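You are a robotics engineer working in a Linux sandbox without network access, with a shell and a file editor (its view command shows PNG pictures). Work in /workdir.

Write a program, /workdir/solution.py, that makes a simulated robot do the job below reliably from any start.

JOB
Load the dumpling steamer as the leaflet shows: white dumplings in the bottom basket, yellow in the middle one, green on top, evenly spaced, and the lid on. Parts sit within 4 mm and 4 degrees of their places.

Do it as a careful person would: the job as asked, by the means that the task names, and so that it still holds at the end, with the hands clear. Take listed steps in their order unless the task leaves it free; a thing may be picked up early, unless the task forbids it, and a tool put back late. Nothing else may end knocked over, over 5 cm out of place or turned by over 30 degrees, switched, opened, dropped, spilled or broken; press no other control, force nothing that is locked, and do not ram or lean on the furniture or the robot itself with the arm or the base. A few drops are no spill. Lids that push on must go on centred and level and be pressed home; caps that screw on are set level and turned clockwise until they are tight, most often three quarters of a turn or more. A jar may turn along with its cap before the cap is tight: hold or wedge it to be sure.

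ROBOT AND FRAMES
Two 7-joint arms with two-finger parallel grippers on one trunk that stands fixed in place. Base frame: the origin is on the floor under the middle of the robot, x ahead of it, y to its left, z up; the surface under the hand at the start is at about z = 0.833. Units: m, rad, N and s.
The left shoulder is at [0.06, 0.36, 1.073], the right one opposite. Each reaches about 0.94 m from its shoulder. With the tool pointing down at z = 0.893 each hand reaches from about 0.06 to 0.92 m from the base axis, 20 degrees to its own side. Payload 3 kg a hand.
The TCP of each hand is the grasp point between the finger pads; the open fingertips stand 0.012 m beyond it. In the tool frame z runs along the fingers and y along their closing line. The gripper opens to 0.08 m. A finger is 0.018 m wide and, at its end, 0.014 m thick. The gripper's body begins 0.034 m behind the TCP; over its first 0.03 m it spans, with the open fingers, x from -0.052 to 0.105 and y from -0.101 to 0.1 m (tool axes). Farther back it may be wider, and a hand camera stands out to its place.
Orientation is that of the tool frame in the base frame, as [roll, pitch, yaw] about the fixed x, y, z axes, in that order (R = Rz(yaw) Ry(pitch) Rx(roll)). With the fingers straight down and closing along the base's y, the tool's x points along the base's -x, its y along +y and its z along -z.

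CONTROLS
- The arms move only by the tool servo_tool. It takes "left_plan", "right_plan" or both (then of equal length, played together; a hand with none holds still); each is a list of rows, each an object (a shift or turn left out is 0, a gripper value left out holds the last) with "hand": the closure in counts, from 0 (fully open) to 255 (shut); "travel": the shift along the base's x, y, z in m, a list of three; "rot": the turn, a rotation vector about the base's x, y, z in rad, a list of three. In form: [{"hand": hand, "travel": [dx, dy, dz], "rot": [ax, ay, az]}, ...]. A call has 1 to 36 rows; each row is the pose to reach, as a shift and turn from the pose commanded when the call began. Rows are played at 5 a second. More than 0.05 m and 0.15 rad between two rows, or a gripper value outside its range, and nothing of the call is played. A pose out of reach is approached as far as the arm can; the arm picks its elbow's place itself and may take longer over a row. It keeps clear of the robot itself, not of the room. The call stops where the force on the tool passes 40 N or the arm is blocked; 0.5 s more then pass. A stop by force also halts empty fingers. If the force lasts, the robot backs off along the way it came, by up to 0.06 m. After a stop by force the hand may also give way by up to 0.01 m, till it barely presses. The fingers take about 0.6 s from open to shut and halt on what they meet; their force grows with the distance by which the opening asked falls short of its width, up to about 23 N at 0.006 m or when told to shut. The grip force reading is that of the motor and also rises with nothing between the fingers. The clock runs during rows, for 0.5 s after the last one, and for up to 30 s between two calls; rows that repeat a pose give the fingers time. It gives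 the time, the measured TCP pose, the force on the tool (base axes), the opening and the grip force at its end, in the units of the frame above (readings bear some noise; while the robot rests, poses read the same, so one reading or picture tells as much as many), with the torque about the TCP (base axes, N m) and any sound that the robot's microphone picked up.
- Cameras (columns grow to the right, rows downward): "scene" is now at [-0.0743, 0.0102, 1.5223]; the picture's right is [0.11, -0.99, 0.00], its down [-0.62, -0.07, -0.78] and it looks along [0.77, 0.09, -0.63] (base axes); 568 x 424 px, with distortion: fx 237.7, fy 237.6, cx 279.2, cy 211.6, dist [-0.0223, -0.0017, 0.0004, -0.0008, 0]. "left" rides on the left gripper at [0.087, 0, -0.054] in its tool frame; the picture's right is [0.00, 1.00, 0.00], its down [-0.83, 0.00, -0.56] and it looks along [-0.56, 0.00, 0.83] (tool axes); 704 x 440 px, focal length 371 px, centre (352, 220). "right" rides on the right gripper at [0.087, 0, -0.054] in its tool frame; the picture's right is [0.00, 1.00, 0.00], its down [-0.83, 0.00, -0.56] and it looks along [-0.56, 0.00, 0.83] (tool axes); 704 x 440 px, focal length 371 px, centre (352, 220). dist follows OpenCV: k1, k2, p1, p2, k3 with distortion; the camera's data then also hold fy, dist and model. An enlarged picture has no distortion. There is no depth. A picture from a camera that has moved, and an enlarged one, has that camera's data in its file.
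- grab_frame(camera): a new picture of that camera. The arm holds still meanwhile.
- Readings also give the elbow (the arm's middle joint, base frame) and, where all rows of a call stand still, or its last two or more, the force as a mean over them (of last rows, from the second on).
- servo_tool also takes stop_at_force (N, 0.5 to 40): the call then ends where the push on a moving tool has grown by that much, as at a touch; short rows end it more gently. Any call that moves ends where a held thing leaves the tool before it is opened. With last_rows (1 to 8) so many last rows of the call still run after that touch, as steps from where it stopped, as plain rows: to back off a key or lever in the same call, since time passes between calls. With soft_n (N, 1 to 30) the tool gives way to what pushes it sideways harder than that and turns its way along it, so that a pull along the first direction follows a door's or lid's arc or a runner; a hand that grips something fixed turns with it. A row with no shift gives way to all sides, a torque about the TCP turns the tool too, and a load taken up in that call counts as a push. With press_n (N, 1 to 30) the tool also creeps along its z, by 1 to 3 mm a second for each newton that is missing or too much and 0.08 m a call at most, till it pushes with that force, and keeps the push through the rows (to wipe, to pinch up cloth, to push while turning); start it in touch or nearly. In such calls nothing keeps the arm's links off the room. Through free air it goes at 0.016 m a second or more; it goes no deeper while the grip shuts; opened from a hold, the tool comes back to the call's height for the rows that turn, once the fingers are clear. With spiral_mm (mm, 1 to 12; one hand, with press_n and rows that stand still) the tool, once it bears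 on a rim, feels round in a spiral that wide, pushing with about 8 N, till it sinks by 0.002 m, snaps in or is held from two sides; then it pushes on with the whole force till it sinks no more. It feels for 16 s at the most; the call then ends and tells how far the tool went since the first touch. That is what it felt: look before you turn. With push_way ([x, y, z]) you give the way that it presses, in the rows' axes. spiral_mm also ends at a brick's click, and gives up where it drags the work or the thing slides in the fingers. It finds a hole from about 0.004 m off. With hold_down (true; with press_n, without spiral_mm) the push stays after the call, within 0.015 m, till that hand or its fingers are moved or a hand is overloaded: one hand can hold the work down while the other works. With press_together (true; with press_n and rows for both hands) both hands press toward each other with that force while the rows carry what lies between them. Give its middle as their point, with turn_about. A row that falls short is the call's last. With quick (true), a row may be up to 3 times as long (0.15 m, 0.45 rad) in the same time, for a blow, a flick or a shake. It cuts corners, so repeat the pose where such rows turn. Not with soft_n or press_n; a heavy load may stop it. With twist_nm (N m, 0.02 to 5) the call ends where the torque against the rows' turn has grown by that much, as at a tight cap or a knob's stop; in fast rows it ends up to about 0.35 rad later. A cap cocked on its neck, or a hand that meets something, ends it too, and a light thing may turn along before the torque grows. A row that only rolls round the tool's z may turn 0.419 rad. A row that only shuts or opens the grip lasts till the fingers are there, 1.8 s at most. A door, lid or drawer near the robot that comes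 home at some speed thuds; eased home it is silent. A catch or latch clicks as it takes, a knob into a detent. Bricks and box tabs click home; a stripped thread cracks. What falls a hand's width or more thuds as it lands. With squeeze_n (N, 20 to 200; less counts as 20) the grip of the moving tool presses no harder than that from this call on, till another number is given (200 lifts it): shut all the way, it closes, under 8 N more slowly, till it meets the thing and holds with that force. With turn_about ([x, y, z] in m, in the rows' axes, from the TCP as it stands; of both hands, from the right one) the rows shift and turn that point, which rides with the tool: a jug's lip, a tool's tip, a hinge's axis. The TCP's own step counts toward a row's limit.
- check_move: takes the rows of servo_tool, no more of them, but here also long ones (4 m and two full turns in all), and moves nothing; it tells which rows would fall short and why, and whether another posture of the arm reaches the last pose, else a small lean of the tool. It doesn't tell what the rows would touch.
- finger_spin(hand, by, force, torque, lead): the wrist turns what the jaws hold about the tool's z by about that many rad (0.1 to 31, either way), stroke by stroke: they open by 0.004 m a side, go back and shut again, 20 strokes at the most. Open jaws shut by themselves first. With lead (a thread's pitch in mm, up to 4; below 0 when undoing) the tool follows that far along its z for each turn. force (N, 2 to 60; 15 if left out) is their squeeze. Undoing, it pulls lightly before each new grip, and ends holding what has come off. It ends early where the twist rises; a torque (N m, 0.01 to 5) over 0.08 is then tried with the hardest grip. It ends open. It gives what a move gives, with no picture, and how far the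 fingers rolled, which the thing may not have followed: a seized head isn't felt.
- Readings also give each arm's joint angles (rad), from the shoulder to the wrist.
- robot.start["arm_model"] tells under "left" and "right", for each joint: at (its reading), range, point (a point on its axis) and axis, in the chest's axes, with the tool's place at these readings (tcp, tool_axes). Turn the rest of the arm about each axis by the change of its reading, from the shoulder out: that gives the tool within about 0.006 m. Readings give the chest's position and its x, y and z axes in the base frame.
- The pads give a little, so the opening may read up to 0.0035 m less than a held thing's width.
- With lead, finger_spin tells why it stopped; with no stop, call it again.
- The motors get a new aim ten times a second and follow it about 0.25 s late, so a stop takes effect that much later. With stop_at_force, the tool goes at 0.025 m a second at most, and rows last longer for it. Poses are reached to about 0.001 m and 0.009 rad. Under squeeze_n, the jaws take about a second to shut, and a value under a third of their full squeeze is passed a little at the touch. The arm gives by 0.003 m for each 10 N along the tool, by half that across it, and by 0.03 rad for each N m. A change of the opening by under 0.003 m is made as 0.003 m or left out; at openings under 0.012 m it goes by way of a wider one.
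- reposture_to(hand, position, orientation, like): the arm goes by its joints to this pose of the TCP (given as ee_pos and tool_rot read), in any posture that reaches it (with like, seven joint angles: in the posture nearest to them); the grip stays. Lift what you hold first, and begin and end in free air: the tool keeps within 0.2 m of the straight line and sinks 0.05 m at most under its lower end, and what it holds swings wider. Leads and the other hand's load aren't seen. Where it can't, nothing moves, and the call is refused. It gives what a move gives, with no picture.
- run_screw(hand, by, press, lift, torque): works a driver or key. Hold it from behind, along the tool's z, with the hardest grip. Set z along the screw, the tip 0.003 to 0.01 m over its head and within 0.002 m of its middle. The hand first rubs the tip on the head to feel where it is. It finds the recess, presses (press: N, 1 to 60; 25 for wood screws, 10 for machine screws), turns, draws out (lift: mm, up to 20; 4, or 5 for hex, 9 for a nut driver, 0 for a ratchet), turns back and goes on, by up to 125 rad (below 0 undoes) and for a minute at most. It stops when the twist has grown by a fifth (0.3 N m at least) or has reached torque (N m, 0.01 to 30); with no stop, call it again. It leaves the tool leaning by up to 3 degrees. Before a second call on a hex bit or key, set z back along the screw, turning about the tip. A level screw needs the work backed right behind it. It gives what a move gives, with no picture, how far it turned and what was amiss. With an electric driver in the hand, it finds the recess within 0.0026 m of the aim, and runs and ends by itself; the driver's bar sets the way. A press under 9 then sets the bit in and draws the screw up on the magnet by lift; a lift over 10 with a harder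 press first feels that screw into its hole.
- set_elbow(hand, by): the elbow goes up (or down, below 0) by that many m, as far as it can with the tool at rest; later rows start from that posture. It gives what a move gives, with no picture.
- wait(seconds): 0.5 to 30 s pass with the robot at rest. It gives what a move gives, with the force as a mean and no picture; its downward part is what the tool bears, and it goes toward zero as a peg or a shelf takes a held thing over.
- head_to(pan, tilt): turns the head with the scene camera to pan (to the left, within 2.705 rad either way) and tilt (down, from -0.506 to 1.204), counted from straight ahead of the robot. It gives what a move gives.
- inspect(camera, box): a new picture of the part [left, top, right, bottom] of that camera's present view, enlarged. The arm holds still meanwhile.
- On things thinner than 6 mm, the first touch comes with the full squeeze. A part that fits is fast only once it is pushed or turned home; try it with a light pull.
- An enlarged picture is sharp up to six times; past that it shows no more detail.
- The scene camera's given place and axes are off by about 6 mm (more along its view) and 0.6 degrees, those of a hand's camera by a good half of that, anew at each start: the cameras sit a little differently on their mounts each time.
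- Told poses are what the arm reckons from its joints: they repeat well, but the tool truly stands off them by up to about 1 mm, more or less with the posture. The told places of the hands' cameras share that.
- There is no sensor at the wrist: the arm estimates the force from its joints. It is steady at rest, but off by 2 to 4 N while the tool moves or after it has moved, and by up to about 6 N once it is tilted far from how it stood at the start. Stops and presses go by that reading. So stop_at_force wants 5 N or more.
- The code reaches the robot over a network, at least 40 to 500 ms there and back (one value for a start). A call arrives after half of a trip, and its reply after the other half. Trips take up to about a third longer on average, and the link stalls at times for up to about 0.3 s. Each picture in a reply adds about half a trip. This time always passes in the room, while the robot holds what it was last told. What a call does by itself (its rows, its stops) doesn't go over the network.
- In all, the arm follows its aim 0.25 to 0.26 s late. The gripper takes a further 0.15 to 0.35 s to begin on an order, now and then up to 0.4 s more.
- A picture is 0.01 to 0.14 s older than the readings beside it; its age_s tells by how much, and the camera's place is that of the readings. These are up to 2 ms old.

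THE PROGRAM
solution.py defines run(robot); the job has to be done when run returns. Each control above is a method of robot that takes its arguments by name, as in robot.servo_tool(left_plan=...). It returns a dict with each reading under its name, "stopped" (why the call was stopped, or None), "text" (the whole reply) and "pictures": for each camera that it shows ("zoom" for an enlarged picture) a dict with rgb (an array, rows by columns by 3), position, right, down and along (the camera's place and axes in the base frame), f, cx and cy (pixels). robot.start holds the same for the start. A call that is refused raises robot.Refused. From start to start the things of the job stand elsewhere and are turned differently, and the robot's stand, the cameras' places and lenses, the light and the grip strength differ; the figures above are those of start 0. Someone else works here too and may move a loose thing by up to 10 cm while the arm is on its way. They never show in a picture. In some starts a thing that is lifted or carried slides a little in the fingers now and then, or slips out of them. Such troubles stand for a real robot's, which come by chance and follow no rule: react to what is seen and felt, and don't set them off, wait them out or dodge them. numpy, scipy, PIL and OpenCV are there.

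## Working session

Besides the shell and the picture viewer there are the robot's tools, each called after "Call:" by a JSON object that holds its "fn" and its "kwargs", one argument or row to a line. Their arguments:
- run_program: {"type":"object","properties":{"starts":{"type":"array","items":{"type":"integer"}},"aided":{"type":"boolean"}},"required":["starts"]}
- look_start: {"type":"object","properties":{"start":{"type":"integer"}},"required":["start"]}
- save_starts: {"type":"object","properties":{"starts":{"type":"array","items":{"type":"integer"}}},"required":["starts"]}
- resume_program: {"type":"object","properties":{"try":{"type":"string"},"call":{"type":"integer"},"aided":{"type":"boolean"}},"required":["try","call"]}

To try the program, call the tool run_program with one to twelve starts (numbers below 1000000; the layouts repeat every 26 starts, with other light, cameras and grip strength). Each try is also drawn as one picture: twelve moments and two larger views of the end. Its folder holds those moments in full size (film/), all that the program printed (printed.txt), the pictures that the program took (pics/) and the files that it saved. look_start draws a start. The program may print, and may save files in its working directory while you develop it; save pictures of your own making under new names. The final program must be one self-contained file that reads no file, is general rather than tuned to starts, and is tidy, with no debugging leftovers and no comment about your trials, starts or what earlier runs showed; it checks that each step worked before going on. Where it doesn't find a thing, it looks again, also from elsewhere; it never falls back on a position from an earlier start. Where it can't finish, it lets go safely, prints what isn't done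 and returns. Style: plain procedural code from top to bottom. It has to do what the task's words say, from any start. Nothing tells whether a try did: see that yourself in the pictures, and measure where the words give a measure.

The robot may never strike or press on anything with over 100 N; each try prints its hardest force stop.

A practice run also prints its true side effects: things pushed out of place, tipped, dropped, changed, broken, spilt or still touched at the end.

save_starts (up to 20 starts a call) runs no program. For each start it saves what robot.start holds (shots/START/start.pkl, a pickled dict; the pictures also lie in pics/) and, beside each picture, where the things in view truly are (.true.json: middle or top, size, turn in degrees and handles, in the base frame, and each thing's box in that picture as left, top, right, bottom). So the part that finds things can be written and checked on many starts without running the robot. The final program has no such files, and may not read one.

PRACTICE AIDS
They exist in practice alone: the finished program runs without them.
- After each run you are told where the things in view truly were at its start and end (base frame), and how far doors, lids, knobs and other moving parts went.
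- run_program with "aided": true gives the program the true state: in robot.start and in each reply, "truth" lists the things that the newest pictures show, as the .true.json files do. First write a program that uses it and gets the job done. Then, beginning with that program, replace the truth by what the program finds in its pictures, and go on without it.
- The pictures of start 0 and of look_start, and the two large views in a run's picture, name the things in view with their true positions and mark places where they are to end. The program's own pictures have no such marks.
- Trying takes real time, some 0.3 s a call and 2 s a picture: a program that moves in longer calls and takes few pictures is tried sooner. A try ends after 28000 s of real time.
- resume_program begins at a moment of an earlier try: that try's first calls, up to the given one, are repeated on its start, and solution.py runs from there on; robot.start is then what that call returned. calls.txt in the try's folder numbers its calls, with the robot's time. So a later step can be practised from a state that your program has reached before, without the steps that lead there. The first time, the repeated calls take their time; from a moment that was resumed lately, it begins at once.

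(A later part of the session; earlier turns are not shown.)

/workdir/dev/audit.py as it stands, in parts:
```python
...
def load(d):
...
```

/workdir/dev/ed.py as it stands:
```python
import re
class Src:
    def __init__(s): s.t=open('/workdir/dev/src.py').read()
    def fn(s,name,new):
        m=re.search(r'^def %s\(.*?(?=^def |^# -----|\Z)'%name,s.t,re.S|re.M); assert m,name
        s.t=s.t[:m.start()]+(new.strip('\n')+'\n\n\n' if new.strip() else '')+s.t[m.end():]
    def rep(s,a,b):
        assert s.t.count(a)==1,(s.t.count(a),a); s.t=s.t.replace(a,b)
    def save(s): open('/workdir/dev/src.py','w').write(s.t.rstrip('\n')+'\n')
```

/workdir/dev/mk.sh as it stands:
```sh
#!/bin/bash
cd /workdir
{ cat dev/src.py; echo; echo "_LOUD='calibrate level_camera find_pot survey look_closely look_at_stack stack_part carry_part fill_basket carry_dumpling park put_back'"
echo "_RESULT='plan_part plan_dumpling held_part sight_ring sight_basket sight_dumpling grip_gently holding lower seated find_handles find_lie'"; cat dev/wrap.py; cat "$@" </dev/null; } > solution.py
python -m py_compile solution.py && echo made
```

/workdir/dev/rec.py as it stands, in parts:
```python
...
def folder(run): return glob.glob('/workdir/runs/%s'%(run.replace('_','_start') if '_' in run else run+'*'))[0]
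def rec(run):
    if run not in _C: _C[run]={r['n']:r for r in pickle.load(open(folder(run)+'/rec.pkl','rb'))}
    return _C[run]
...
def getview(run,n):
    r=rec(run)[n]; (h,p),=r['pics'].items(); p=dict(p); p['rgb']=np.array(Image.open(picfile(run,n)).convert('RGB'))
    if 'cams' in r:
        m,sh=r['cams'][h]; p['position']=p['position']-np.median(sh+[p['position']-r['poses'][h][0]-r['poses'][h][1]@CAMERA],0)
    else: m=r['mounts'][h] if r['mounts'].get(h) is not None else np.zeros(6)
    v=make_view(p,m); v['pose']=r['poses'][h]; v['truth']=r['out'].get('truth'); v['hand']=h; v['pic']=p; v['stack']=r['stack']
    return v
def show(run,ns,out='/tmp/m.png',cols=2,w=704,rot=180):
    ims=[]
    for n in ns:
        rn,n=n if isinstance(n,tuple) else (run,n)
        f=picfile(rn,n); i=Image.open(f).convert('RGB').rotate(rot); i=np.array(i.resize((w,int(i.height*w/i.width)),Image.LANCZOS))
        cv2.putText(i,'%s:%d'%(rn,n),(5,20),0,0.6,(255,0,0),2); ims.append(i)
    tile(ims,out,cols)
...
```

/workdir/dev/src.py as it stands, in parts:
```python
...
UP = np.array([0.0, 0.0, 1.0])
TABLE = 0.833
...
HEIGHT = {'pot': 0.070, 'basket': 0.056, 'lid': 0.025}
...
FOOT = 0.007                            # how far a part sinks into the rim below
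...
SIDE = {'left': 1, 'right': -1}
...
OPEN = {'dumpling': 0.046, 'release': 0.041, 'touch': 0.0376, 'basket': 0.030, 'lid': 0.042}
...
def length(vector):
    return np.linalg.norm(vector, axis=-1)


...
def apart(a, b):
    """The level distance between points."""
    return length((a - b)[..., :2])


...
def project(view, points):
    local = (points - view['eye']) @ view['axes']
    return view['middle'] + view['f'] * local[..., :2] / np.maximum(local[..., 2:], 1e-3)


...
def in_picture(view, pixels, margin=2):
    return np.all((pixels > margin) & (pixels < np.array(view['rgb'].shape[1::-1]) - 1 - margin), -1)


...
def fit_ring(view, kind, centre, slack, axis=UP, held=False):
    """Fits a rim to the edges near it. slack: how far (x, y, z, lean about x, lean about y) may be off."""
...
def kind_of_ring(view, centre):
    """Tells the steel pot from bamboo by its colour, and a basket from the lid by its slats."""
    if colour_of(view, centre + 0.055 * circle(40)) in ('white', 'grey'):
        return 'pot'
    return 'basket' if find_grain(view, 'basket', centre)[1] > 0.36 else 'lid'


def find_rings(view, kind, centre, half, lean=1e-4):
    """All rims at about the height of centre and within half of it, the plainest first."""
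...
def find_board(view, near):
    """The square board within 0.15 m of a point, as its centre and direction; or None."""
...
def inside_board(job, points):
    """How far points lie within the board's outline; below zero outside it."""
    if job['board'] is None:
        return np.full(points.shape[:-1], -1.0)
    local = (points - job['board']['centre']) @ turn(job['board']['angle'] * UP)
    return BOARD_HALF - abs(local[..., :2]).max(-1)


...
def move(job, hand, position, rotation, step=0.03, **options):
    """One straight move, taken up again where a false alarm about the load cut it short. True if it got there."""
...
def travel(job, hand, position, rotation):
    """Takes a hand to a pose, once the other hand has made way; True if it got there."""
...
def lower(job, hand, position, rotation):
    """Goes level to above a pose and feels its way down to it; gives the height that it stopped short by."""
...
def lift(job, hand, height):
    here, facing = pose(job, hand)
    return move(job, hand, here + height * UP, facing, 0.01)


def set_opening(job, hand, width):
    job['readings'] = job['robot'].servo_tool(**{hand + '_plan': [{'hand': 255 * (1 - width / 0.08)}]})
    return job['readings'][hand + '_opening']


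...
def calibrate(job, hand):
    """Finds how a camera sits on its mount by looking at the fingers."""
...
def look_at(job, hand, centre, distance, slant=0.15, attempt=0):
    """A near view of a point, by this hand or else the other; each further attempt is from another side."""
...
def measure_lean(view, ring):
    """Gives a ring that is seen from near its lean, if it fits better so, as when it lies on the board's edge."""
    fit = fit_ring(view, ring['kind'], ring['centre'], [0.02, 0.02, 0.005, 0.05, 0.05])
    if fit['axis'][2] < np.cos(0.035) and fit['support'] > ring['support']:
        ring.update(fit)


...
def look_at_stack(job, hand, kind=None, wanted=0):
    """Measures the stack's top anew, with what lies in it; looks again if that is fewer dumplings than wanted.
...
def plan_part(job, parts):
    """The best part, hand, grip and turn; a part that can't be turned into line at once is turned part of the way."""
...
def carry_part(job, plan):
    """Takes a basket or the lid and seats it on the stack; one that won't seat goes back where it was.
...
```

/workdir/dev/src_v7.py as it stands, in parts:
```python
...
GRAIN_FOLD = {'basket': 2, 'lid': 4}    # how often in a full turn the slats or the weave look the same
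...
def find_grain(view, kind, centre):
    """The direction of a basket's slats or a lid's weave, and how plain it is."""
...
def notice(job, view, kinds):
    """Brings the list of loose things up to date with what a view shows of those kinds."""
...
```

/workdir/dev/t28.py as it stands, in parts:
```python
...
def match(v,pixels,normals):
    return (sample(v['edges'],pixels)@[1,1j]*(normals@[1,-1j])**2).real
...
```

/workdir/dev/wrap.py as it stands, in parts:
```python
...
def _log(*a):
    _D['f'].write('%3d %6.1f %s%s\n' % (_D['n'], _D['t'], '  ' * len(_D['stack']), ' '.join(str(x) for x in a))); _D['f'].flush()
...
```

```bash
cd /workdir && cat > dev/x5.py <<'E'

# experiment (resumed with the lid on): takes the lid off, lets it fall at chosen places, and has the program recover it
STEPS = (('lid', 'lid'),)
_stack_part, _merit = stack_part, merit
def get_ready(job):
    for h in SIDE: set_opening(job, h, 0.08)
    calibrate(job, 'left'); calibrate(job, 'right')
    T = job['robot'].grab_frame(camera='scene')['truth']
    p = np.array([t for t in T if 'lid' in t['name']][0]['centre']) * [1, 1, 0]
    job['handles'] = 0.0
    job['stack'] = [{'kind': k, 'centre': p + z * UP, 'axis': UP, 'grain': 0.0, 'support': 1} for k, z in (('pot', .903), ('basket', .952), ('basket', 1.001), ('basket', 1.05), ('lid', 1.068))]
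    b = [t for t in T if 'board' in t['name']][0]
    job['board'] = {'centre': np.array(b['centre']), 'angle': np.radians(b['yaw'])}; job['front'] = 0.58
    job['busy'] = set()
    return look_at_stack(job, 'right')
def drop_lid(job, xy, z):
    global merit
    part = job['stack'].pop()
    merit = lambda job, hand, *a: _merit(job, hand, *a) - (np.inf if hand == 'left' else 0)
    plan = plan_part(job, [part]); merit = _merit
    set_opening(job, 'right', OPEN['lid'])
    travel(job, 'right', part['centre'] + plan['offset'] + 0.05 * UP, plan['rotation'])
    lower(job, 'right', part['centre'] + plan['offset'], plan['rotation']); set_opening(job, 'right', 0.0); lift(job, 'right', 0.044)
    move(job, 'right', np.r_[xy, part['centre'][2] + 0.044] + plan['offset'], plan['rotation'], 0.02)
    if z: move(job, 'right', np.r_[xy, z] + plan['offset'], plan['rotation'], 0.02)
    set_opening(job, 'right', OPEN['lid']); job['robot'].wait(seconds=2); lift(job, 'right', 0.05)
    T = job['robot'].grab_frame(camera='scene')['truth']
    _log('LANDED', xy, [(t['centre'], t['tilt']) for t in T if 'lid' in t['name']])
def stack_part(job, kind):
    p = job['stack'][0]['centre'][:2].copy(); rng = np.random.default_rng(int(abs(p[1]) * 1e4))
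    b = job['board']['centre'][:2]; u = np.array([0.48, -0.877])
    edge = lambda over: next(b + s * np.array([0.97, -0.24]) for s in np.arange(0, 0.3, 0.002) if inside_board(job, np.r_[b + s * np.array([0.97, -0.24]), 0]) < -over)
    for xy, z in ((p + rng.uniform(0.15, 0.165) * u, 0), (edge(0.012), 0.9), (p + rng.uniform(0.02, 0.055) * u, 0), (edge(0.045), 0.9), (b + [0.02, -0.02], 0.9), (p + rng.uniform(0.006, 0.02) * u, 0), (p + rng.uniform(0.065, 0.14) * u, 0)):
        drop_lid(job, xy, z)
        ok = look_at_stack(job, 'right', 'lid')
        if len(job['stack']) == 5:
            job['inside'] = []; carry_part(job, plan_part(job, [job['stack'].pop()])); look_at_stack(job, 'right', 'lid')
        ok = len(job['stack']) == 5 or _stack_part(job, kind)
        T = job['robot'].grab_frame(camera='scene')['truth']
        _log('RESULT', ok, [(t['centre'], t['tilt'], t['yaw']) for t in T if 'lid' in t['name']])
        if not ok: return False
    return True
E
dev/mk.sh dev/x5.py; for s in 106 133 39 141; do tail -1 runs/036_start$s/calls.txt; done
```

```text
made
400 830.9 s servo_tool
429 796.7 s servo_tool
436 908.6 s servo_tool
402 724.0 s servo_tool
```

Call:
{"fn": "resume_program", "kwargs": {
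  "try": "036_start106",
  "call": 400,
  "aided": true
}}

```text
start 106: the program ran to its end; ended at 837 s after 5 calls; force stops 0; side effects: none; picture: runs/041_start106/film.png
truly, at the start (base frame, m): bamboo basket middle [0.665, 0.18, 0.861], turned -90.0 degrees; white dumpling middle [0.614, -0.12, 0.855], turned -91.0 degrees; white dumpling middle [0.679, -0.187, 0.855], turned -51.0 degrees; white dumpling middle [0.743, -0.255, 0.855], turned -11.0 degrees; bamboo basket middle [0.84, 0.18, 0.861], turned -55.0 degrees; yellow dumpling middle [0.613, -0.186, 0.855], turned -91.0 degrees; yellow dumpling middle [0.677, -0.253, 0.855], turned -51.0 degrees; yellow dumpling middle [0.746, -0.123, 0.855], turned -11.0 degrees; bamboo basket middle [0.752, 0.333, 0.861], turned -20.0 degrees; green dumpling middle [0.611, -0.252, 0.855], turned -91.0 degrees; green dumpling middle [0.68, -0.121, 0.855], turned -51.0 degrees; green dumpling middle [0.745, -0.189, 0.855], turned -11.0 degrees; bamboo lid middle [0.937, -0.3, 0.854], turned 52.0 degrees; steamer pot middle [0.76, 0.015, 0.868], turned 0.0 degrees; dumpling board middle [0.679, -0.187, 0.837], turned -91.0 degrees
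truly, at the end (base frame, m): bamboo basket middle [0.76, 0.014, 0.924], turned 0.0 degrees; bamboo basket middle [0.76, 0.015, 0.973], turned -1.0 degrees; bamboo basket middle [0.76, 0.015, 1.022], turned 1.0 degrees; bamboo lid middle [0.76, 0.015, 1.064], turned 90.0 degrees
Traceback (most recent call last):
  File "solution.py", line 1383, in run
    try: _run(_Proxy(robot))
         ~~~~^^^^^^^^^^^^^^^
  File "solution.py", line 1292, in run
    if get_ready(job):
       ~~~~~~~~~^^^^^
  File "solution.py", line 1398, in get_ready
    b = [t for t in T if 'board' in t['name']][0]
        ~~~~~~~~~~~~~~~~~~~~~~~~~~~~~~~~~~~~~~^^^
IndexError: list index out of range

calls 5 time 834.8 cpu 1
```

```bash
cd /workdir && python - <<'E'
s=open('dev/x5.py').read()
s=s.replace("""    b = [t for t in T if 'board' in t['name']][0]
    job['board'] = {'centre': np.array(b['centre']), 'angle': np.radians(b['yaw'])}; job['front'] = 0.58
""","""    job['board'] = find_board(look_at(job, 'right', p + [-0.08, -0.2, TABLE], 0.36), p + [-0.08, -0.2, TABLE]); job['front'] = 0.58; _log('BOARD', job['board'])
""").replace("    job['busy'] = set()\n","")
open('dev/x5.py','w').write(s)
E
dev/mk.sh dev/x5.py
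```

```text
made
```

Call:
{"fn": "resume_program", "kwargs": {
  "try": "036_start106",
  "call": 400,
  "aided": true
}}

```text
start 106: the program ran to its end; ended at 1618 s after 314 calls; force stops 0; side effects: none; picture: runs/042_start106/film.png
truly, at the start (base frame, m): bamboo basket middle [0.665, 0.18, 0.861], turned -90.0 degrees; white dumpling middle [0.614, -0.12, 0.855], turned -91.0 degrees; white dumpling middle [0.679, -0.187, 0.855], turned -51.0 degrees; white dumpling middle [0.743, -0.255, 0.855], turned -11.0 degrees; bamboo basket middle [0.84, 0.18, 0.861], turned -55.0 degrees; yellow dumpling middle [0.613, -0.186, 0.855], turned -91.0 degrees; yellow dumpling middle [0.677, -0.253, 0.855], turned -51.0 degrees; yellow dumpling middle [0.746, -0.123, 0.855], turned -11.0 degrees; bamboo basket middle [0.752, 0.333, 0.861], turned -20.0 degrees; green dumpling middle [0.611, -0.252, 0.855], turned -91.0 degrees; green dumpling middle [0.68, -0.121, 0.855], turned -51.0 degrees; green dumpling middle [0.745, -0.189, 0.855], turned -11.0 degrees; bamboo lid middle [0.937, -0.3, 0.854], turned 52.0 degrees; steamer pot middle [0.76, 0.015, 0.868], turned 0.0 degrees; dumpling board middle [0.679, -0.187, 0.837], turned -91.0 degrees
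truly, at the end (base frame, m): bamboo basket middle [0.76, 0.014, 0.924], turned 0.0 degrees; bamboo basket middle [0.76, 0.015, 0.973], turned -1.0 degrees; bamboo basket middle [0.76, 0.016, 1.022], turned 1.0 degrees; green dumpling middle [0.788, -0.002, 1.019], turned -67.0 degrees; green dumpling middle [0.761, 0.05, 1.019], turned 13.0 degrees; bamboo lid middle [0.786, -0.026, 1.071], turned 91.0 degrees
Not done: lid
calls 314 time 1617.8 cpu 54
```

```bash
cd /workdir && d=$(ls -d runs/0* | tail -1); echo $d; grep "BOARD\|LANDED\|RESULT\|look_closely <\|plan_part\|held_part\|sight_ring None\|STOP\|Error" $d/log.txt | cut -c1-190
```

```text
runs/042_start106
  9  843.0 BOARD {'centre': array([ 0.678, -0.187,  0.841]), 'angle': np.float64(1.5446163880149817)}
 12  850.6 < plan_part PLAN right <lid [0.7584 0.0175 1.068 ] lean 0.0 sup 1.00 grain 0.0> [err [-1.6  2.5 -1. ] yaw 90.0 tilt 0] pick 30/20 put 30/20 cpu 0.0
 24  876.1 LANDED [ 0.8371 -0.1262] [([0.841, -0.128, 0.855], 0)]
 29  890.0   < plan_part PLAN right <lid [ 0.8395 -0.1292  0.8592] lean 0.0 sup 0.86 grain -2.8> [err [-1.5 -1.2 -0.8] yaw 87.0 tilt 0] pick 50/30 put 53/30 cpu 0.0
 32  896.1   < look_closely <lid [ 0.8401 -0.1271  0.858 ] lean 0.0 sup 0.89 grain -3.2> [err [-0.9  0.9 -2. ] yaw 87.0 tilt 0] cpu 0.4
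 32  896.1   < plan_part PLAN right <lid [ 0.8401 -0.1271  0.858 ] lean 0.0 sup 0.89 grain -3.2> [err [-0.9  0.9 -2. ] yaw 87.0 tilt 0] pick 50/30 put 53/30 cpu 0.0
 50  931.4     < held_part ([0.0066 0.     0.0166], [-0.5    0.    -0.866]) cpu 0.6
 58  945.4 RESULT True [([0.759, 0.015, 1.064], 0, 90.0)]
 58  945.4 < plan_part PLAN right <lid [0.7577 0.0169 1.068 ] lean 0.6 sup 1.00 grain 0.3> [err [-1.3  1.9 -1. ] yaw 90.0 tilt 0] pick 30/20 put 30/20 cpu 0.0
 71  974.6 LANDED [ 0.7847 -0.2134] [([0.797, -0.216, 0.86], 5)]
 76  989.2   < plan_part PLAN right <lid [ 0.7929 -0.2161  0.8615] lean 0.0 sup 0.46 grain 4.6> [err [ -4.1  -0.1 -10.5] yaw 94.0 tilt 5] pick 15/20 put 10/20 cpu 0.0
 79  996.8   < look_closely <lid [ 0.7963 -0.214   0.8633] lean 4.6 sup 1.00 grain 3.1> [err [-0.7  2.  -8.7] yaw 94.0 tilt 5] cpu 0.3
 79  996.8   < plan_part PLAN right <lid [ 0.7963 -0.214   0.8633] lean 4.6 sup 1.00 grain 3.1> [err [-0.7  2.  -8.7] yaw 94.0 tilt 5] pick 30/20 put 27/20 cpu 0.0
 97 1034.2     < held_part ([ 0.0039 -0.      0.0182], [-0.342   0.     -0.9397]) cpu 0.5
105 1048.7 RESULT True [([0.761, 0.016, 1.064], 0, 91.0)]
105 1048.7 < plan_part PLAN right <lid [0.7592 0.0175 1.068 ] lean 0.5 sup 1.00 grain 1.0> [err [-1.8  1.5 -1. ] yaw 91.0 tilt 0] pick 30/20 put 29/20 cpu 0.0
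117 1073.2 LANDED [ 0.782  -0.0256] [([0.786, -0.026, 1.071], 0)]
313 1612.9 RESULT False [([0.786, -0.026, 1.071], 0, 91.0)]
```

```bash
cd /workdir && sed -n '/LANDED \[ 0.782 /,$p' runs/042_start106/log.txt | grep -v "servo\|park" | cut -c1-170 | head -14; cat > /tmp/t1.py <<'E'
import sys; sys.path.insert(0,'/workdir/dev')
from rec import *
R=rec('042_106'); ns=[n for n in R if n>117 and R[n]['pics'] and 'scene' not in R[n]['pics']][:2]
for n in ns:
    v=getview('042_106',n); top=np.array([0.76,0.016,1.05])
    print(n,v['eye'])
    for k,c in (('basket',top),('lid',top+0.018*UP),('lid',top+0.025*UP)):
        print('   ',k,c[2],[(r['centre'],round(float(r['support']),2),round(float(np.degrees(np.arccos(r['axis'][2]))),1),kind_of_ring(v,r['centre'])) for r in find_rings(v,k,c,0.12,0.05)])
show('042_106',ns,w=600)
E
OMP_NUM_THREADS=1 python /tmp/t1.py
```

```text
117 1073.2 LANDED [ 0.782  -0.0256] [([0.786, -0.026, 1.071], 0)]
117 1073.2 > look_at_stack  right lid
120 1079.8   . grab_frame {'camera': 'right'}
120 1079.8 < look_at_stack True cpu 0.4
120 1079.8       = <basket [0.7585 0.0175 1.05  ] lean 0.0 sup 1.00 grain 0.0> [err [-1.5  1.5  0. ] yaw 1.0 tilt 0] 
120 1079.8 > stack_part  lid
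120 1079.8   > survey  lid 1
123 1087.7     . grab_frame {'camera': 'right'}
126 1095.9     . grab_frame {'camera': 'left'}
129 1105.6     . grab_frame {'camera': 'right'}
132 1115.9     . grab_frame {'camera': 'left'}
135 1125.0     . grab_frame {'camera': 'right'}
138 1132.7     . grab_frame {'camera': 'left'}
141 1140.5     . grab_frame {'camera': 'right'}
120 [0.7315 0.0361 1.2653]
    basket 1.05 [(array([0.7577, 0.0179, 1.0495]), 0.69, 3.0, 'lid')]
    lid 1.068 [(array([ 0.784 , -0.0237,  1.0738]), 0.69, 0.4, 'lid')]
    lid 1.075 [(array([ 0.784 , -0.0237,  1.0738]), 0.68, 0.3, 'lid')]
123 [ 0.5124 -0.185   1.2228]
    basket 1.05 [(array([0.7444, 0.001 , 1.0507]), 0.45, 2.4, 'lid')]
    lid 1.068 []
    lid 1.075 []
```

View /tmp/m.png

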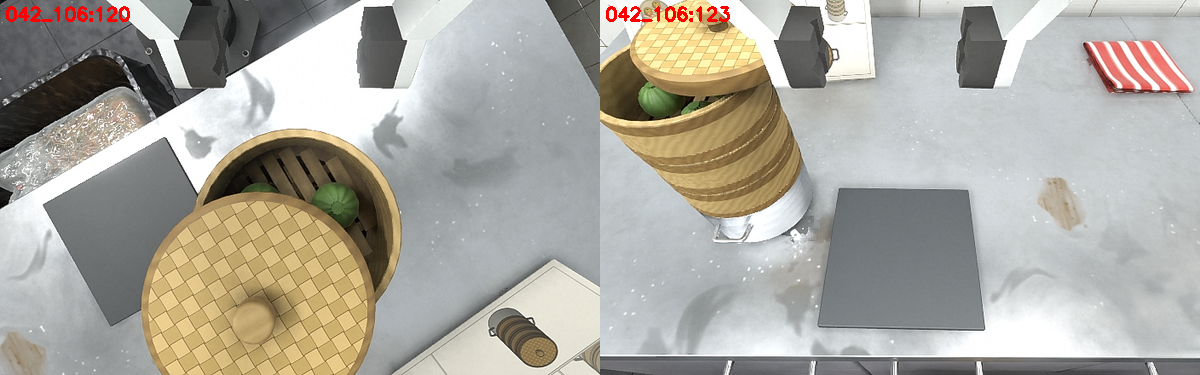

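```bash
cd /workdir && python - <<'E'
import sys; sys.path.insert(0,'dev')
from ed import Src
s=Src()
s.rep('''        old = [ring for ring in find_rings(view, top['kind'], top['centre'], 0.12, 0.05)
               if apart(ring['centre'], top['centre']) < 0.01 or kind_of_ring(view, ring['centre']) == top['kind']]
        new = [ring for rise in (0.0, FOOT) if kind for ring in find_rings(view, kind, seat + rise * UP, 0.12, 0.05)]
        ring = max(old + new, key=lambda ring: ring['support'], default=None)
        if ring is None or ring['support'] < 0.6:
            continue
        if old and ring is old[0]:
''','''        ring, added = find_top(view, top, kind)
        if ring is None or ring['support'] < 0.6:
            continue
        if not added:
''')
s.rep('''def look_at_stack(job''','''def find_top(view, top, kind):
    """The stack's top rim, and whether it is that of an added part, seated or lying askew; or None and False."""
    fits = [(ring['support'], ring, False) for ring in find_rings(view, top['kind'], top['centre'], 0.12, 0.05)
            if apart(ring['centre'], top['centre']) < 0.01 or kind_of_ring(view, ring['centre']) == top['kind']]
    for rise in (HEIGHT[kind] - FOOT, HEIGHT[kind]) if kind else ():
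        fits += [(ring['support'] + 0.3 * (ring['support'] > 0.5 and apart(ring['centre'], top['centre']) > 0.015),
                  ring, True) for ring in find_rings(view, kind, top['centre'] + rise * UP, 0.12, 0.05)]
    return max(fits, key=lambda fit: fit[0], default=(0, None, False))[1:]


def look_at_stack(job''')
s.save()
E
cat > /tmp/t3.py <<'E'
import sys,re; sys.path.insert(0,'/workdir/dev')
from rec import *
run=sys.argv[1]; R=rec(run); L=open(folder(run)+'/log.txt').read().split('\n'); out=[]
level=0
for i,l in enumerate(L):
    m=re.match(r' *(\d+) .*> look_at_stack +(\w+) (basket|lid)',l)
    if m:
        j=next(k for k in range(i,len(L)) if '< look_at_stack' in L[k]); n=int(L[j].split()[0])
        c=np.array([float(x) for x in re.search(r'<\w+ \[([^]]*)\]',L[j+1]).group(1).split()])
        zs=[0.903,0.952,1.001,1.05]; done=sum('< stack_part True' in x for x in L[:i]); top={'kind':'basket' if done else 'pot','centre':np.r_[c[:2],zs[done]]}
        v=getview(run,n); kind=m.group(3); ring,added=find_top(v,top,kind); was=c[2]>zs[done]+0.01
        false=[r['support'] for rise in (HEIGHT[kind]-FOOT,HEIGHT[kind]) for r in find_rings(v,kind,top['centre']+rise*UP,0.12,0.05) if apart(r['centre'],top['centre'])>0.015]
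        out.append('%s%.2f/%.1f%s'%('' if added==was else 'WRONG',ring['support'],1e3*length((ring['centre']-c)[:2+was]),' F%.2f'%max(false) if false else ''))
print(run,' '.join(out),flush=True)
E
export OMP_NUM_THREADS=1 OPENBLAS_NUM_THREADS=1; ls -d runs/036_* runs/032_* | sed 's/runs\///; s/start//' | xargs -P3 -n1 python /tmp/t3.py
```

```text
032_26 0.94/0.0 0.98/0.1 0.98/0.0 1.00/0.0 0.99/0.0 1.00/0.0 1.00/0.1 1.00/0.0
032_39 0.89/0.0 1.00/0.1 1.00/0.1 0.98/0.1 0.97/0.1 0.99/0.1 1.00/0.0 1.00/0.0 1.00/0.1
032_32 0.98/0.0 1.00/0.1 1.00/0.0 1.00/0.1 1.00/0.0 1.00/0.0 1.00/0.0 1.00/0.0 1.00/0.0
032_42 0.97/0.0 1.00/0.1 1.00/0.0 1.00/0.1 1.00/0.0 1.00/0.1 1.00/0.1 1.00/0.0 1.00/0.1 1.00/0.1
032_46 0.99/0.1 1.00/0.1 1.00/0.1 0.99/0.0 0.99/0.1 1.00/0.0 1.00/0.1 1.00/0.0 1.00/0.0 1.00/0.0 1.00/0.0
032_47 0.96/0.0 0.99/0.0 1.00/0.1 1.00/0.0 0.99/0.0 0.99/0.0 1.00/0.0 1.00/0.1 1.00/0.1
032_49 0.98/0.1 1.00/0.1 0.98/0.1 0.99/0.0 1.00/0.1 1.00/0.1 1.00/0.1 1.00/0.1 1.00/0.1
036_106 0.93/0.0 1.00/0.1 0.99/0.0 0.99/0.0 1.00/0.0 1.00/0.1 1.00/0.1 1.00/0.1
032_51 0.93/0.1 1.00/0.1 0.99/0.1 1.00/0.1 1.00/0.1 1.00/0.1 1.00/0.1 1.00/0.1 1.00/0.0
036_108 0.96/0.0 0.99/0.1 1.00/0.1 1.00/0.0 1.00/0.1 0.99/0.0 1.00/0.0 1.00/0.1
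036_129 0.97/0.1 1.00/0.0 0.98/0.1 0.98/0.1 1.00/0.1 1.00/0.1 1.00/0.1 1.00/0.1
036_132 0.96/0.1 1.00/0.0 0.99/0.0 1.00/0.1 0.99/0.0 1.00/0.1 1.00/0.0 1.00/0.0
036_133 0.92/0.2 1.00/0.1 0.97/0.1 1.00/0.1 0.99/0.1 0.98/0.1 1.00/0.0 1.00/0.0
036_141 0.88/0.0 1.00/0.1 1.00/0.1 1.00/0.0 0.97/0.1 1.00/0.1 1.00/0.0 1.00/0.1
036_154 0.97/0.0 1.00/0.0 1.00/0.0 1.00/0.1 1.00/0.1 1.00/0.1 1.00/0.0 1.00/0.0
036_26 0.94/0.1 0.96/0.0 0.95/0.1 0.99/0.1 0.97/0.0 1.00/0.1 0.99/0.0 1.00/0.1 1.00/0.1 1.00/0.1
036_159 0.93/0.0 0.96/0.0 0.94/0.1 0.99/0.1 1.00/0.1 0.98/0.0 0.99/0.1 0.99/0.0 1.00/0.1
036_39 0.94/0.1 1.00/0.1 0.98/0.1 0.99/0.1 1.00/0.1 1.00/0.1 1.00/0.1 1.00/0.1 1.00/0.0
```

```bash
cd /workdir && sed -i 's/^        if not ok: return False$/        if not ok and len(job["stack"]) < 5: return False/' dev/x5.py && dev/mk.sh dev/x5.py
```

```text
made
```

Call:
{"fn": "resume_program", "kwargs": {
  "try": "036_start106",
  "call": 400,
  "aided": true
}}

```text
start 106: the program ran to its end; ended at 2082 s after 517 calls; force stops 0; side effects: none; picture: runs/043_start106/film.png
truly, at the start (base frame, m): bamboo basket middle [0.665, 0.18, 0.861], turned -90.0 degrees; white dumpling middle [0.614, -0.12, 0.855], turned -91.0 degrees; white dumpling middle [0.679, -0.187, 0.855], turned -51.0 degrees; white dumpling middle [0.743, -0.255, 0.855], turned -11.0 degrees; bamboo basket middle [0.84, 0.18, 0.861], turned -55.0 degrees; yellow dumpling middle [0.613, -0.186, 0.855], turned -91.0 degrees; yellow dumpling middle [0.677, -0.253, 0.855], turned -51.0 degrees; yellow dumpling middle [0.746, -0.123, 0.855], turned -11.0 degrees; bamboo basket middle [0.752, 0.333, 0.861], turned -20.0 degrees; green dumpling middle [0.611, -0.252, 0.855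], turned -91.0 degrees; green dumpling middle [0.68, -0.121, 0.855], turned -51.0 degrees; green dumpling middle [0.745, -0.189, 0.855], turned -11.0 degrees; bamboo lid middle [0.937, -0.3, 0.854], turned 52.0 degrees; steamer pot middle [0.76, 0.015, 0.868], turned 0.0 degrees; dumpling board middle [0.679, -0.187, 0.837], turned -91.0 degrees
truly, at the end (base frame, m): bamboo basket middle [0.76, 0.014, 0.924], turned 0.0 degrees; bamboo basket middle [0.76, 0.015, 0.973], turned -1.0 degrees; bamboo basket middle [0.76, 0.016, 1.022], turned 1.0 degrees; green dumpling middle [0.788, -0.001, 1.019], turned -66.0 degrees; green dumpling middle [0.76, 0.05, 1.019], turned 14.0 degrees; bamboo lid middle [0.89, -0.225, 0.854], turned -32.0 degrees
Not done: lid
calls 517 time 2082.3 cpu 95
```

Call:
{"fn": "resume_program", "kwargs": {
  "try": "036_start141",
  "call": 402,
  "aided": true
}}

```text
start 141: the program ran to its end; ended at 1794 s after 496 calls; force stops 0; side effects: none; picture: runs/044_start141/film.png
truly, at the start (base frame, m): bamboo basket middle [0.665, 0.13, 0.861], turned -90.0 degrees; white dumpling middle [0.615, -0.193, 0.855], turned -94.0 degrees; white dumpling middle [0.676, -0.263, 0.855], turned -54.0 degrees; white dumpling middle [0.759, -0.377, 0.851], turned 70.0 degrees; bamboo basket middle [0.84, 0.13, 0.861], turned -55.0 degrees; yellow dumpling middle [0.61, -0.258, 0.855], turned -94.0 degrees; yellow dumpling middle [0.671, -0.329, 0.855], turned -54.0 degrees; yellow dumpling middle [0.746, -0.202, 0.855], turned -14.0 degrees; bamboo basket middle [0.789, 0.282, 0.861], turned -15.0 degrees; green dumpling middle [0.605, -0.324, 0.855], turned -94.0 degrees; green dumpling middle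 [0.681, -0.197, 0.855], turned -54.0 degrees; green dumpling middle [0.742, -0.268, 0.855], turned -14.0 degrees; bamboo lid middle [0.899, -0.266, 0.854], turned 123.0 degrees; dumpling board middle [0.676, -0.263, 0.837], turned -94.0 degrees
truly, at the end (base frame, m): 
truly, parts that move: middle fridge door turns from 0 (shut) to 105 (open) degrees: 0 at the start, 0 to 0 on the way, 0 at the end
Not done: lid
calls 496 time 1794.4 cpu 86
```

```bash
cd /workdir && for d in $(ls -d runs/0* | tail -2); do echo $d; grep "LANDED\|RESULT\|look_closely <\|plan_part None\|sight_ring None\|STOP\|Error" $d/log.txt | cut -c1-150 | head -30; done
```

```text
runs/043_start106
 24  875.2 LANDED [ 0.831  -0.1151] [([0.836, -0.117, 0.859], 4)]
 68  989.0   < look_closely <lid [ 0.8343 -0.1156  0.861 ] lean 3.9 sup 1.00 grain -0.4> [err [-1.7  1.4 -7. ] yaw 90.0 tilt 4] cpu 0.9
 94 1037.1 RESULT True [([0.761, 0.017, 1.064], 0, 90.0)]
107 1067.6 LANDED [ 0.7867 -0.2134] [([0.812, -0.214, 0.859], 5)]
115 1090.9   < look_closely <lid [ 0.8113 -0.2121  0.8626] lean 4.1 sup 1.00 grain -0.4> [err [-0.7  1.9 -7.4] yaw 90.0 tilt 5] cpu 0.4
141 1142.2 RESULT True [([0.761, 0.016, 1.064], 0, 91.0)]
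153 1167.3 LANDED [ 0.7766 -0.0157] [([0.776, -0.018, 1.071], 0)]
178 1219.9 RESULT True [([0.76, 0.016, 1.064], 0, 90.0)]
191 1248.8 LANDED [ 0.8197 -0.2216] [([0.824, -0.223, 0.859], 4)]
199 1272.9   < look_closely <lid [ 0.823  -0.2205  0.8619] lean 3.3 sup 1.00 grain 2.2> [err [-1.   2.5 -7.1] yaw 93.0 tilt 4] cpu 0.4
225 1324.0 RESULT True [([0.76, 0.016, 1.064], 0, 91.0)]
238 1353.2 LANDED [ 0.7   -0.207] [([0.701, -0.205, 0.862], 0)]
246 1373.5   < look_closely <lid [ 0.7007 -0.204   0.8655] lean 0.0 sup 1.00 grain 0.4> [err [-0.3  1.  -1.5] yaw 90.0 tilt 0] cpu 0.4
272 1427.9 RESULT True [([0.761, 0.016, 1.064], 0, 90.0)]
284 1451.9 LANDED [0.7632 0.0087] [([0.763, 0.008, 1.069], 7)]
309 1504.4 RESULT True [([0.76, 0.016, 1.064], 0, 90.0)]
321 1529.3 LANDED [ 0.8074 -0.072 ] [([0.89, -0.225, 0.854], 180)]
516 2078.1 RESULT False [([0.89, -0.225, 0.854], 180, -32.0)]
runs/044_start141
 24  763.1 LANDED [ 0.8351 -0.1752] [([0.835, -0.179, 0.859], 4)]
 33  786.5   < look_closely <lid [ 0.8346 -0.1795  0.8613] lean 3.7 sup 0.99 grain -1.1> [err [-0.4 -0.5 -6.7] yaw 180.0 tilt 4] cpu 0.4
 59  829.8 RESULT True [([0.759, -0.035, 1.064], 0, -179.0)]
 72  856.2 LANDED [ 0.7837 -0.2894] [([0.808, -0.291, 0.859], 5)]
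 80  877.0   < look_closely <lid [ 0.8071 -0.2908  0.8624] lean 4.7 sup 1.00 grain -0.1> [err [-0.9  0.2 -7.6] yaw -179.0 tilt 5] cpu 0.4
106  921.5 RESULT True [([0.76, -0.036, 1.064], 0, -179.0)]
118  943.0 LANDED [ 0.7765 -0.0681] [([0.777, -0.068, 1.071], 0)]
141  979.9 RESULT True [([0.759, -0.036, 1.064], 0, -180.0)]
154 1007.1 LANDED [ 0.8167 -0.2976] [([0.824, -0.301, 0.859], 4)]
162 1028.1   < look_closely <lid [ 0.8219 -0.3008  0.8621] lean 0.0 sup 1.00 grain -2.4> [err [-2.1  0.2 -5.9] yaw 178.0 tilt 4] cpu 0.3
172 1045.0     < sight_ring None cpu 0.2
180 1067.4   < look_closely <lid [ 0.8239 -0.3013  0.8617] lean 4.3 sup 1.00 grain -2.8> [err [-0.1 -0.3 -6.3] yaw 178.0 tilt 4] cpu 0.4
206 1113.1 RESULT True [([0.76, -0.036, 1.064], 0, -179.0)]
219 1139.9 LANDED [ 0.697 -0.283] [([0.697, -0.276, 0.862], 0)]
227 1158.0   < look_closely <lid [ 0.6967 -0.2754  0.866 ] lean 0.0 sup 1.00 grain 0.8> [err [-0.3  0.6 -1. ] yaw -179.0 tilt 0] cpu 0.3
253 1206.0 RESULT True [([0.76, -0.036, 1.064], 0, 180.0)]
265 1227.4 LANDED [ 0.7623 -0.0421] [([0.764, -0.038, 1.069], 5)]
288 1264.1 RESULT True [([0.759, -0.036, 1.064], 0, -179.0)]
300 1285.8 LANDED [ 0.8095 -0.1284] []
495 1790.2 RESULT False []
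```

```bash
cd /workdir && cat > /tmp/t4.py <<'E'
import sys,re; sys.path.insert(0,'/workdir/dev')
from rec import *
run=sys.argv[1]; R=rec(run); out=[]
for n,r in R.items():
    if not r['pics'] or not r['stack'] or r['stack'][-1] not in ('look_at_stack','survey','look_closely') or 'fill_basket' in r['stack']: continue
    v=getview(run,n); T=[t for t in v['truth'] or [] if 'bamboo' in t['name'] or 'pot' in t['name']]
    for t in T:
        kind='pot' if 'pot' in t['name'] else t['name'].split()[-1]; c=np.r_[t['centre'][:2],t['foot_top_z'][1]-(0.017 if kind=='lid' else 0)]
        if any(apart(np.array(o['centre']),c)<0.05 and o['centre'][2]>t['centre'][2] for o in T) or t['tilt']>1 or not in_picture(v,project(v,c),30): continue
        g=c+np.random.default_rng(n).normal(0,0.001,3)+[0,0,0.002*(c[2]<0.91)]
        F=[fit_ring(v,kind,g,[0.02,0.02,0.005,l,l]) for l in (1e-4,0.05)]
        if max(f['support'] for f in F)<0.45: continue
        out.append((r['stack'][-1],kind,*[np.r_[1e3*(f['centre']-c),f['support'],np.arccos(min(1,f['axis'][2]))] for f in F]))
pickle.dump(out,open('/tmp/t4_%s.pkl'%run,'wb'))
E
export OMP_NUM_THREADS=1 OPENBLAS_NUM_THREADS=1; ls -d runs/036_* runs/032_* | sed 's/runs\///; s/start//' | xargs -P3 -n1 python /tmp/t4.py; python - <<'E'
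import glob,pickle,numpy as np
np.set_printoptions(precision=2,suppress=True)
O=sum((pickle.load(open(f,'rb')) for f in glob.glob('/tmp/t4_*.pkl')),[])
for ph in ('look_at_stack','look_closely','survey'):
    for k in ('pot','basket','lid'):
        X=[o for o in O if o[0]==ph and o[1]==k and (ph=='survey' or o[3][3]>0.8)]
        if not X: continue
        A,B=np.array([o[2] for o in X]),np.array([o[3] for o in X])
        print(ph,k,len(X),'level rms',np.sqrt((A[:,:3]**2).mean(0)),'sup %.2f'%A[:,3].mean(),'| free',np.sqrt((B[:,:3]**2).mean(0)),'sup %.2f'%B[:,3].mean(),'lean q50/95/max',np.degrees(np.quantile(B[:,4],[.5,.95,1])),'n>2deg',(B[:,4]>0.035).sum(),'&better.1',((B[:,4]>0.035)&(B[:,3]>A[:,3]+0.1)).sum())
E
```

```text
look_at_stack pot 20 level rms [0.42 0.81 0.45] sup 0.95 | free [0.45 0.77 0.79] sup 0.95 lean q50/95/max [1.65 2.68 2.69] n>2deg 8 &better.1 0
look_at_stack basket 132 level rms [0.54 0.78 0.5 ] sup 0.98 | free [0.58 0.79 0.51] sup 0.98 lean q50/95/max [0.46 1.08 1.56] n>2deg 0 &better.1 0
look_at_stack lid 33 level rms [0.8  1.23 0.95] sup 0.99 | free [0.74 1.23 0.93] sup 0.99 lean q50/95/max [0.22 0.57 0.59] n>2deg 0 &better.1 0
look_closely pot 3 level rms [0.22 0.49 0.82] sup 0.84 | free [0.27 0.44 1.08] sup 0.85 lean q50/95/max [0.22 0.27 0.28] n>2deg 0 &better.1 0
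look_closely basket 57 level rms [0.48 0.67 0.42] sup 0.99 | free [0.46 0.62 0.41] sup 0.99 lean q50/95/max [0.43 0.92 1.11] n>2deg 0 &better.1 0
look_closely lid 20 level rms [0.35 1.07 1.1 ] sup 1.00 | free [0.33 1.1  1.14] sup 1.00 lean q50/95/max [0.42 0.92 1.03] n>2deg 0 &better.1 0
survey pot 76 level rms [1.24 1.26 1.69] sup 0.65 | free [1.29 1.36 1.6 ] sup 0.68 lean q50/95/max [0.78 2.2  3.85] n>2deg 5 &better.1 2
survey basket 302 level rms [1.21 1.28 1.45] sup 0.89 | free [1.24 1.37 1.29] sup 0.91 lean q50/95/max [0.24 0.62 4.03] n>2deg 4 &better.1 3
survey lid 49 level rms [4.02 2.51 3.26] sup 0.68 | free [2.54 1.91 1.84] sup 0.73 lean q50/95/max [0.35 2.23 3.49] n>2deg 3 &better.1 2
```

```bash
cd /workdir && python - <<'E'
import sys; sys.path.insert(0,'dev')
from ed import Src
s=Src()
s.fn('measure_lean','')
s.rep('''            else:
                measure_lean(view, found)
''','')
s.rep('''def find_rings(view, kind, centre, half, lean=1e-4):
    """All rims at about the height of centre and within half of it, the plainest first."""
    step = 0.0015
''','''def find_rings(view, kind, centre, half):
    """All rims at about the height of centre and within half of it, the plainest first; a slight lean counts as none."""
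    step, lean = 0.0015, 1e-4 if kind == 'pot' else 0.05
''')
s.rep('''            rings.append({**ring, 'grain': find_grain(view, kind, ring['centre'])[0] if kind in GRAIN_FOLD else None})
''','''            rings.append({**ring, 'axis': UP if ring['axis'][2] > np.cos(0.035) else ring['axis'],
                          'grain': find_grain(view, kind, ring['centre'])[0] if kind in GRAIN_FOLD else None})
''')
s.rep("top['centre'], 0.12, 0.05)\n","top['centre'], 0.12)\n")
s.rep("rise * UP, 0.12, 0.05)]","rise * UP, 0.12)]")
s.rep("lean = 0.05 if ring['axis'][2] < 0.9995 else 1e-4","lean = 1e-4 if ring['axis'] is UP else 0.05")
s.rep("and top['axis'][2] > np.cos(0.035)\n","and top['axis'] is UP\n")
s.rep('''    """All rims at about the height of centre and within half of it, the plainest first; a slight lean counts as none."""''','''    """All rims at about the height of centre and within half of it, the plainest first. A slight lean is ignored."""''')
s.save()
E
cat > /tmp/t5.py <<'E'
import sys,re; sys.path.insert(0,'/workdir/dev')
from rec import *
import src_v7
run=sys.argv[1]; R=rec(run); out=[]
for n,r in R.items():
    if not r['pics'] or not r['stack'] or r['stack'][-1] not in ('survey',): continue
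    v=getview(run,n); T=[t for t in v['truth'] or [] if 'bamboo' in t['name'] or 'pot' in t['name']]
    pot=[x for q in R.values() for x in q['out'].get('truth') or [] if 'pot' in x['name']][0]['centre']
    for i,m in enumerate((src_v7,src)):
        job={'things':[],'stack':[],'mistakes':[],'board':None}
        m.notice(job,v,('pot','basket','lid'))
        for t in job['things']:
            ok=any(t['kind'] in x['name'] and apart(np.array(x['centre']),t['centre'])<0.015 and x['centre'][2]<0.875 for x in T)
            if ok or apart(t['centre'],np.array(pot))>0.14: out.append((i,t['kind'],ok,run,n,t['centre'],t['support']))
pickle.dump(out,open('/tmp/t5_%s.pkl'%run,'wb'))
E
export OMP_NUM_THREADS=1 OPENBLAS_NUM_THREADS=1; ls -d runs/036_* runs/032_* | sed 's/runs\///; s/start//' | xargs -P3 -n1 python /tmp/t5.py; python - <<'E'
import glob,pickle,collections,numpy as np
O=sum((pickle.load(open(f,'rb')) for f in glob.glob('/tmp/t5_*.pkl')),[])
print(sorted(collections.Counter(o[:3] for o in O).items()))
for o in [o for o in O if not o[2]][:14]: print(o[0],o[1],o[3],o[4],o[5].round(3),round(o[6],2))
E
```

```text
[((0, 'basket', True), 275), ((0, 'lid', True), 105), ((0, 'pot', True), 76), ((1, 'basket', True), 275), ((1, 'lid', True), 103), ((1, 'pot', True), 76)]
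```

```bash
cd /workdir && sed -i 's/, (p + rng.uniform(0.065, 0.14) \* u, 0)):/, (p + rng.uniform(0.146, 0.152) * u, 0), (p + rng.uniform(0.055, 0.062) * u, 0)):/' dev/x5.py && dev/mk.sh dev/x5.py && awk 'length>120' dev/src.py
```

```text
made
```

Call:
{"fn": "resume_program", "kwargs": {
  "try": "036_start106",
  "call": 400,
  "aided": true
}}

```text
start 106: the program ran to its end; ended at 1730 s after 436 calls; force stops 0; side effects: none; picture: runs/045_start106/film.png
truly, at the start (base frame, m): bamboo basket middle [0.665, 0.18, 0.861], turned -90.0 degrees; white dumpling middle [0.614, -0.12, 0.855], turned -91.0 degrees; white dumpling middle [0.679, -0.187, 0.855], turned -51.0 degrees; white dumpling middle [0.743, -0.255, 0.855], turned -11.0 degrees; bamboo basket middle [0.84, 0.18, 0.861], turned -55.0 degrees; yellow dumpling middle [0.613, -0.186, 0.855], turned -91.0 degrees; yellow dumpling middle [0.677, -0.253, 0.855], turned -51.0 degrees; yellow dumpling middle [0.746, -0.123, 0.855], turned -11.0 degrees; bamboo basket middle [0.752, 0.333, 0.861], turned -20.0 degrees; green dumpling middle [0.611, -0.252, 0.855], turned -91.0 degrees; green dumpling middle [0.68, -0.121, 0.855], turned -51.0 degrees; green dumpling middle [0.745, -0.189, 0.855], turned -11.0 degrees; bamboo lid middle [0.937, -0.3, 0.854], turned 52.0 degrees; steamer pot middle [0.76, 0.015, 0.868], turned 0.0 degrees; dumpling board middle [0.679, -0.187, 0.837], turned -91.0 degrees
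truly, at the end (base frame, m): bamboo basket middle [0.76, 0.014, 0.924], turned 0.0 degrees; bamboo basket middle [0.76, 0.015, 0.973], turned -1.0 degrees; bamboo basket middle [0.76, 0.017, 1.022], turned 1.0 degrees; bamboo lid middle [0.76, 0.016, 1.064], turned 90.0 degrees
The steamer is loaded.
calls 436 time 1729.9 cpu 33
```

Call:
{"fn": "resume_program", "kwargs": {
  "try": "036_start39",
  "call": 436,
  "aided": true
}}

```text
start 39: the program ran to its end; ended at 1728 s after 393 calls; force stops 0; side effects: none; picture: runs/046_start39/film.png
truly, at the start (base frame, m): bamboo basket middle [0.665, 0.18, 0.861], turned -90.0 degrees; white dumpling middle [0.693, -0.162, 0.855], turned -117.0 degrees; white dumpling middle [0.722, -0.251, 0.855], turned -77.0 degrees; white dumpling middle [0.751, -0.34, 0.855], turned -37.0 degrees; bamboo basket middle [0.84, 0.18, 0.861], turned -55.0 degrees; yellow dumpling middle [0.66, -0.209, 0.855], turned 37.0 degrees; yellow dumpling middle [0.692, -0.31, 0.855], turned -77.0 degrees; yellow dumpling middle [0.81, -0.211, 0.855], turned -31.0 degrees; bamboo basket middle [0.744, 0.336, 0.861], turned -21.0 degrees; green dumpling middle [0.633, -0.28, 0.855], turned -117.0 degrees; green dumpling middle [0.752, -0.192, 0.855], turned -77.0 degrees; green dumpling middle [0.781, -0.281, 0.855], turned -37.0 degrees; bamboo lid middle [0.946, -0.252, 0.854], turned -176.0 degrees; steamer pot middle [0.76, 0.015, 0.868], turned 0.0 degrees; dumpling board middle [0.722, -0.251, 0.837], turned -117.0 degrees
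truly, at the end (base frame, m): bamboo basket middle [0.759, 0.015, 0.924], turned 1.0 degrees; white dumpling middle [0.788, -0.003, 0.921], turned -77.0 degrees; bamboo basket middle [0.76, 0.013, 0.973], turned 0.0 degrees; yellow dumpling middle [0.73, -0.003, 0.97], turned -52.0 degrees; yellow dumpling middle [0.76, 0.048, 0.97], turned 49.0 degrees; bamboo basket middle [0.76, 0.013, 1.022], turned 0.0 degrees; green dumpling middle [0.73, -0.004, 1.019], turned -97.0 degrees; green dumpling middle [0.76, 0.047, 1.019], turned -12.0 degrees; bamboo lid middle [0.761, 0.012, 1.064], turned 180.0 degrees
truly, parts that move: middle fridge door turns from 0 (shut) to 105 (open) degrees: 0 at the start, 0 to 0 on the way, 0 at the end
The steamer is loaded.
calls 393 time 1727.6 cpu 27
```

```bash
cd /workdir && for d in $(ls -d runs/0* | tail -2); do echo $d; grep "LANDED\|RESULT\|plan_part None\|sight_ring None\|STOP\|Error" $d/log.txt | cut -c1-100 | head -24; done
```

```text
runs/045_start106
 24  875.0 LANDED [ 0.8318 -0.1165] [([0.84, -0.12, 0.855], 0)]
 58  943.1 RESULT True [([0.76, 0.015, 1.064], 0, 91.0)]
 71  972.0 LANDED [ 0.7867 -0.2134] [([0.802, -0.217, 0.86], 5)]
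105 1044.4 RESULT True [([0.761, 0.015, 1.064], 0, 91.0)]
117 1068.3 LANDED [ 0.7836 -0.0286] [([0.784, -0.03, 1.071], 0)]
142 1121.6 RESULT True [([0.761, 0.015, 1.064], 0, 91.0)]
155 1150.3 LANDED [ 0.8197 -0.2216] [([0.827, -0.224, 0.859], 4)]
189 1222.8 RESULT True [([0.761, 0.016, 1.064], 0, 90.0)]
202 1251.8 LANDED [ 0.7   -0.207] [([0.7, -0.206, 0.862], 0)]
236 1325.9 RESULT True [([0.76, 0.015, 1.064], 0, 90.0)]
248 1349.5 LANDED [0.7654 0.0048] [([0.764, 0.006, 1.069], 9)]
273 1403.8 RESULT True [([0.76, 0.016, 1.064], 0, 90.0)]
285 1429.8 LANDED [ 0.8295 -0.1124] [([0.826, -0.118, 0.859], 4)]
303 1469.0     < sight_ring None cpu 0.1
374 1607.9         . servo left 4 [0.7548 0.0197 1.0905] -25/20 open 23.0 ff 44.1 F [ 1.3 -0.9 -0.5]
399 1651.2 RESULT True [([0.759, 0.018, 1.064], 0, 90.0)]
412 1680.6 LANDED [ 0.7865 -0.0339] [([0.788, -0.035, 1.071], 0)]
435 1722.5 RESULT True [([0.76, 0.016, 1.064], 0, 90.0)]
runs/046_start39
 24  954.3 LANDED [ 0.8384 -0.1291] [([0.839, -0.128, 0.855], 0)]
 78 1064.1 RESULT True [([0.76, 0.014, 1.064], 0, -180.0)]
 92 1098.8 LANDED [ 0.8287 -0.2764] [([0.844, -0.282, 0.86], 5)]
126 1174.5 RESULT True [([0.76, 0.014, 1.064], 0, 179.0)]
138 1198.8 LANDED [ 0.7744 -0.0122] [([0.77, 0.0, 1.07], 13)]
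161 1240.7 RESULT True [([0.76, 0.014, 1.064], 0, -179.0)]
174 1270.9 LANDED [ 0.8617 -0.2846] [([0.868, -0.288, 0.859], 4)]
227 1382.2 RESULT True [([0.76, 0.013, 1.064], 0, -180.0)]
240 1411.4 LANDED [ 0.742 -0.27 ] [([0.741, -0.271, 0.862], 0)]
274 1485.3 RESULT True [([0.761, 0.013, 1.064], 0, 180.0)]
286 1509.2 LANDED [0.766  0.0032] [([0.764, 0.006, 1.069], 7)]
311 1561.0 RESULT True [([0.76, 0.013, 1.064], 0, -180.0)]
323 1586.2 LANDED [ 0.8321 -0.1176] [([0.834, -0.117, 0.854], 0)]
357 1654.6 RESULT True [([0.76, 0.014, 1.064], 0, 180.0)]
369 1679.1 LANDED [ 0.7882 -0.0374] [([0.79, -0.035, 1.071], 0)]
392 1720.5 RESULT True [([0.761, 0.012, 1.064], 0, 180.0)]
```

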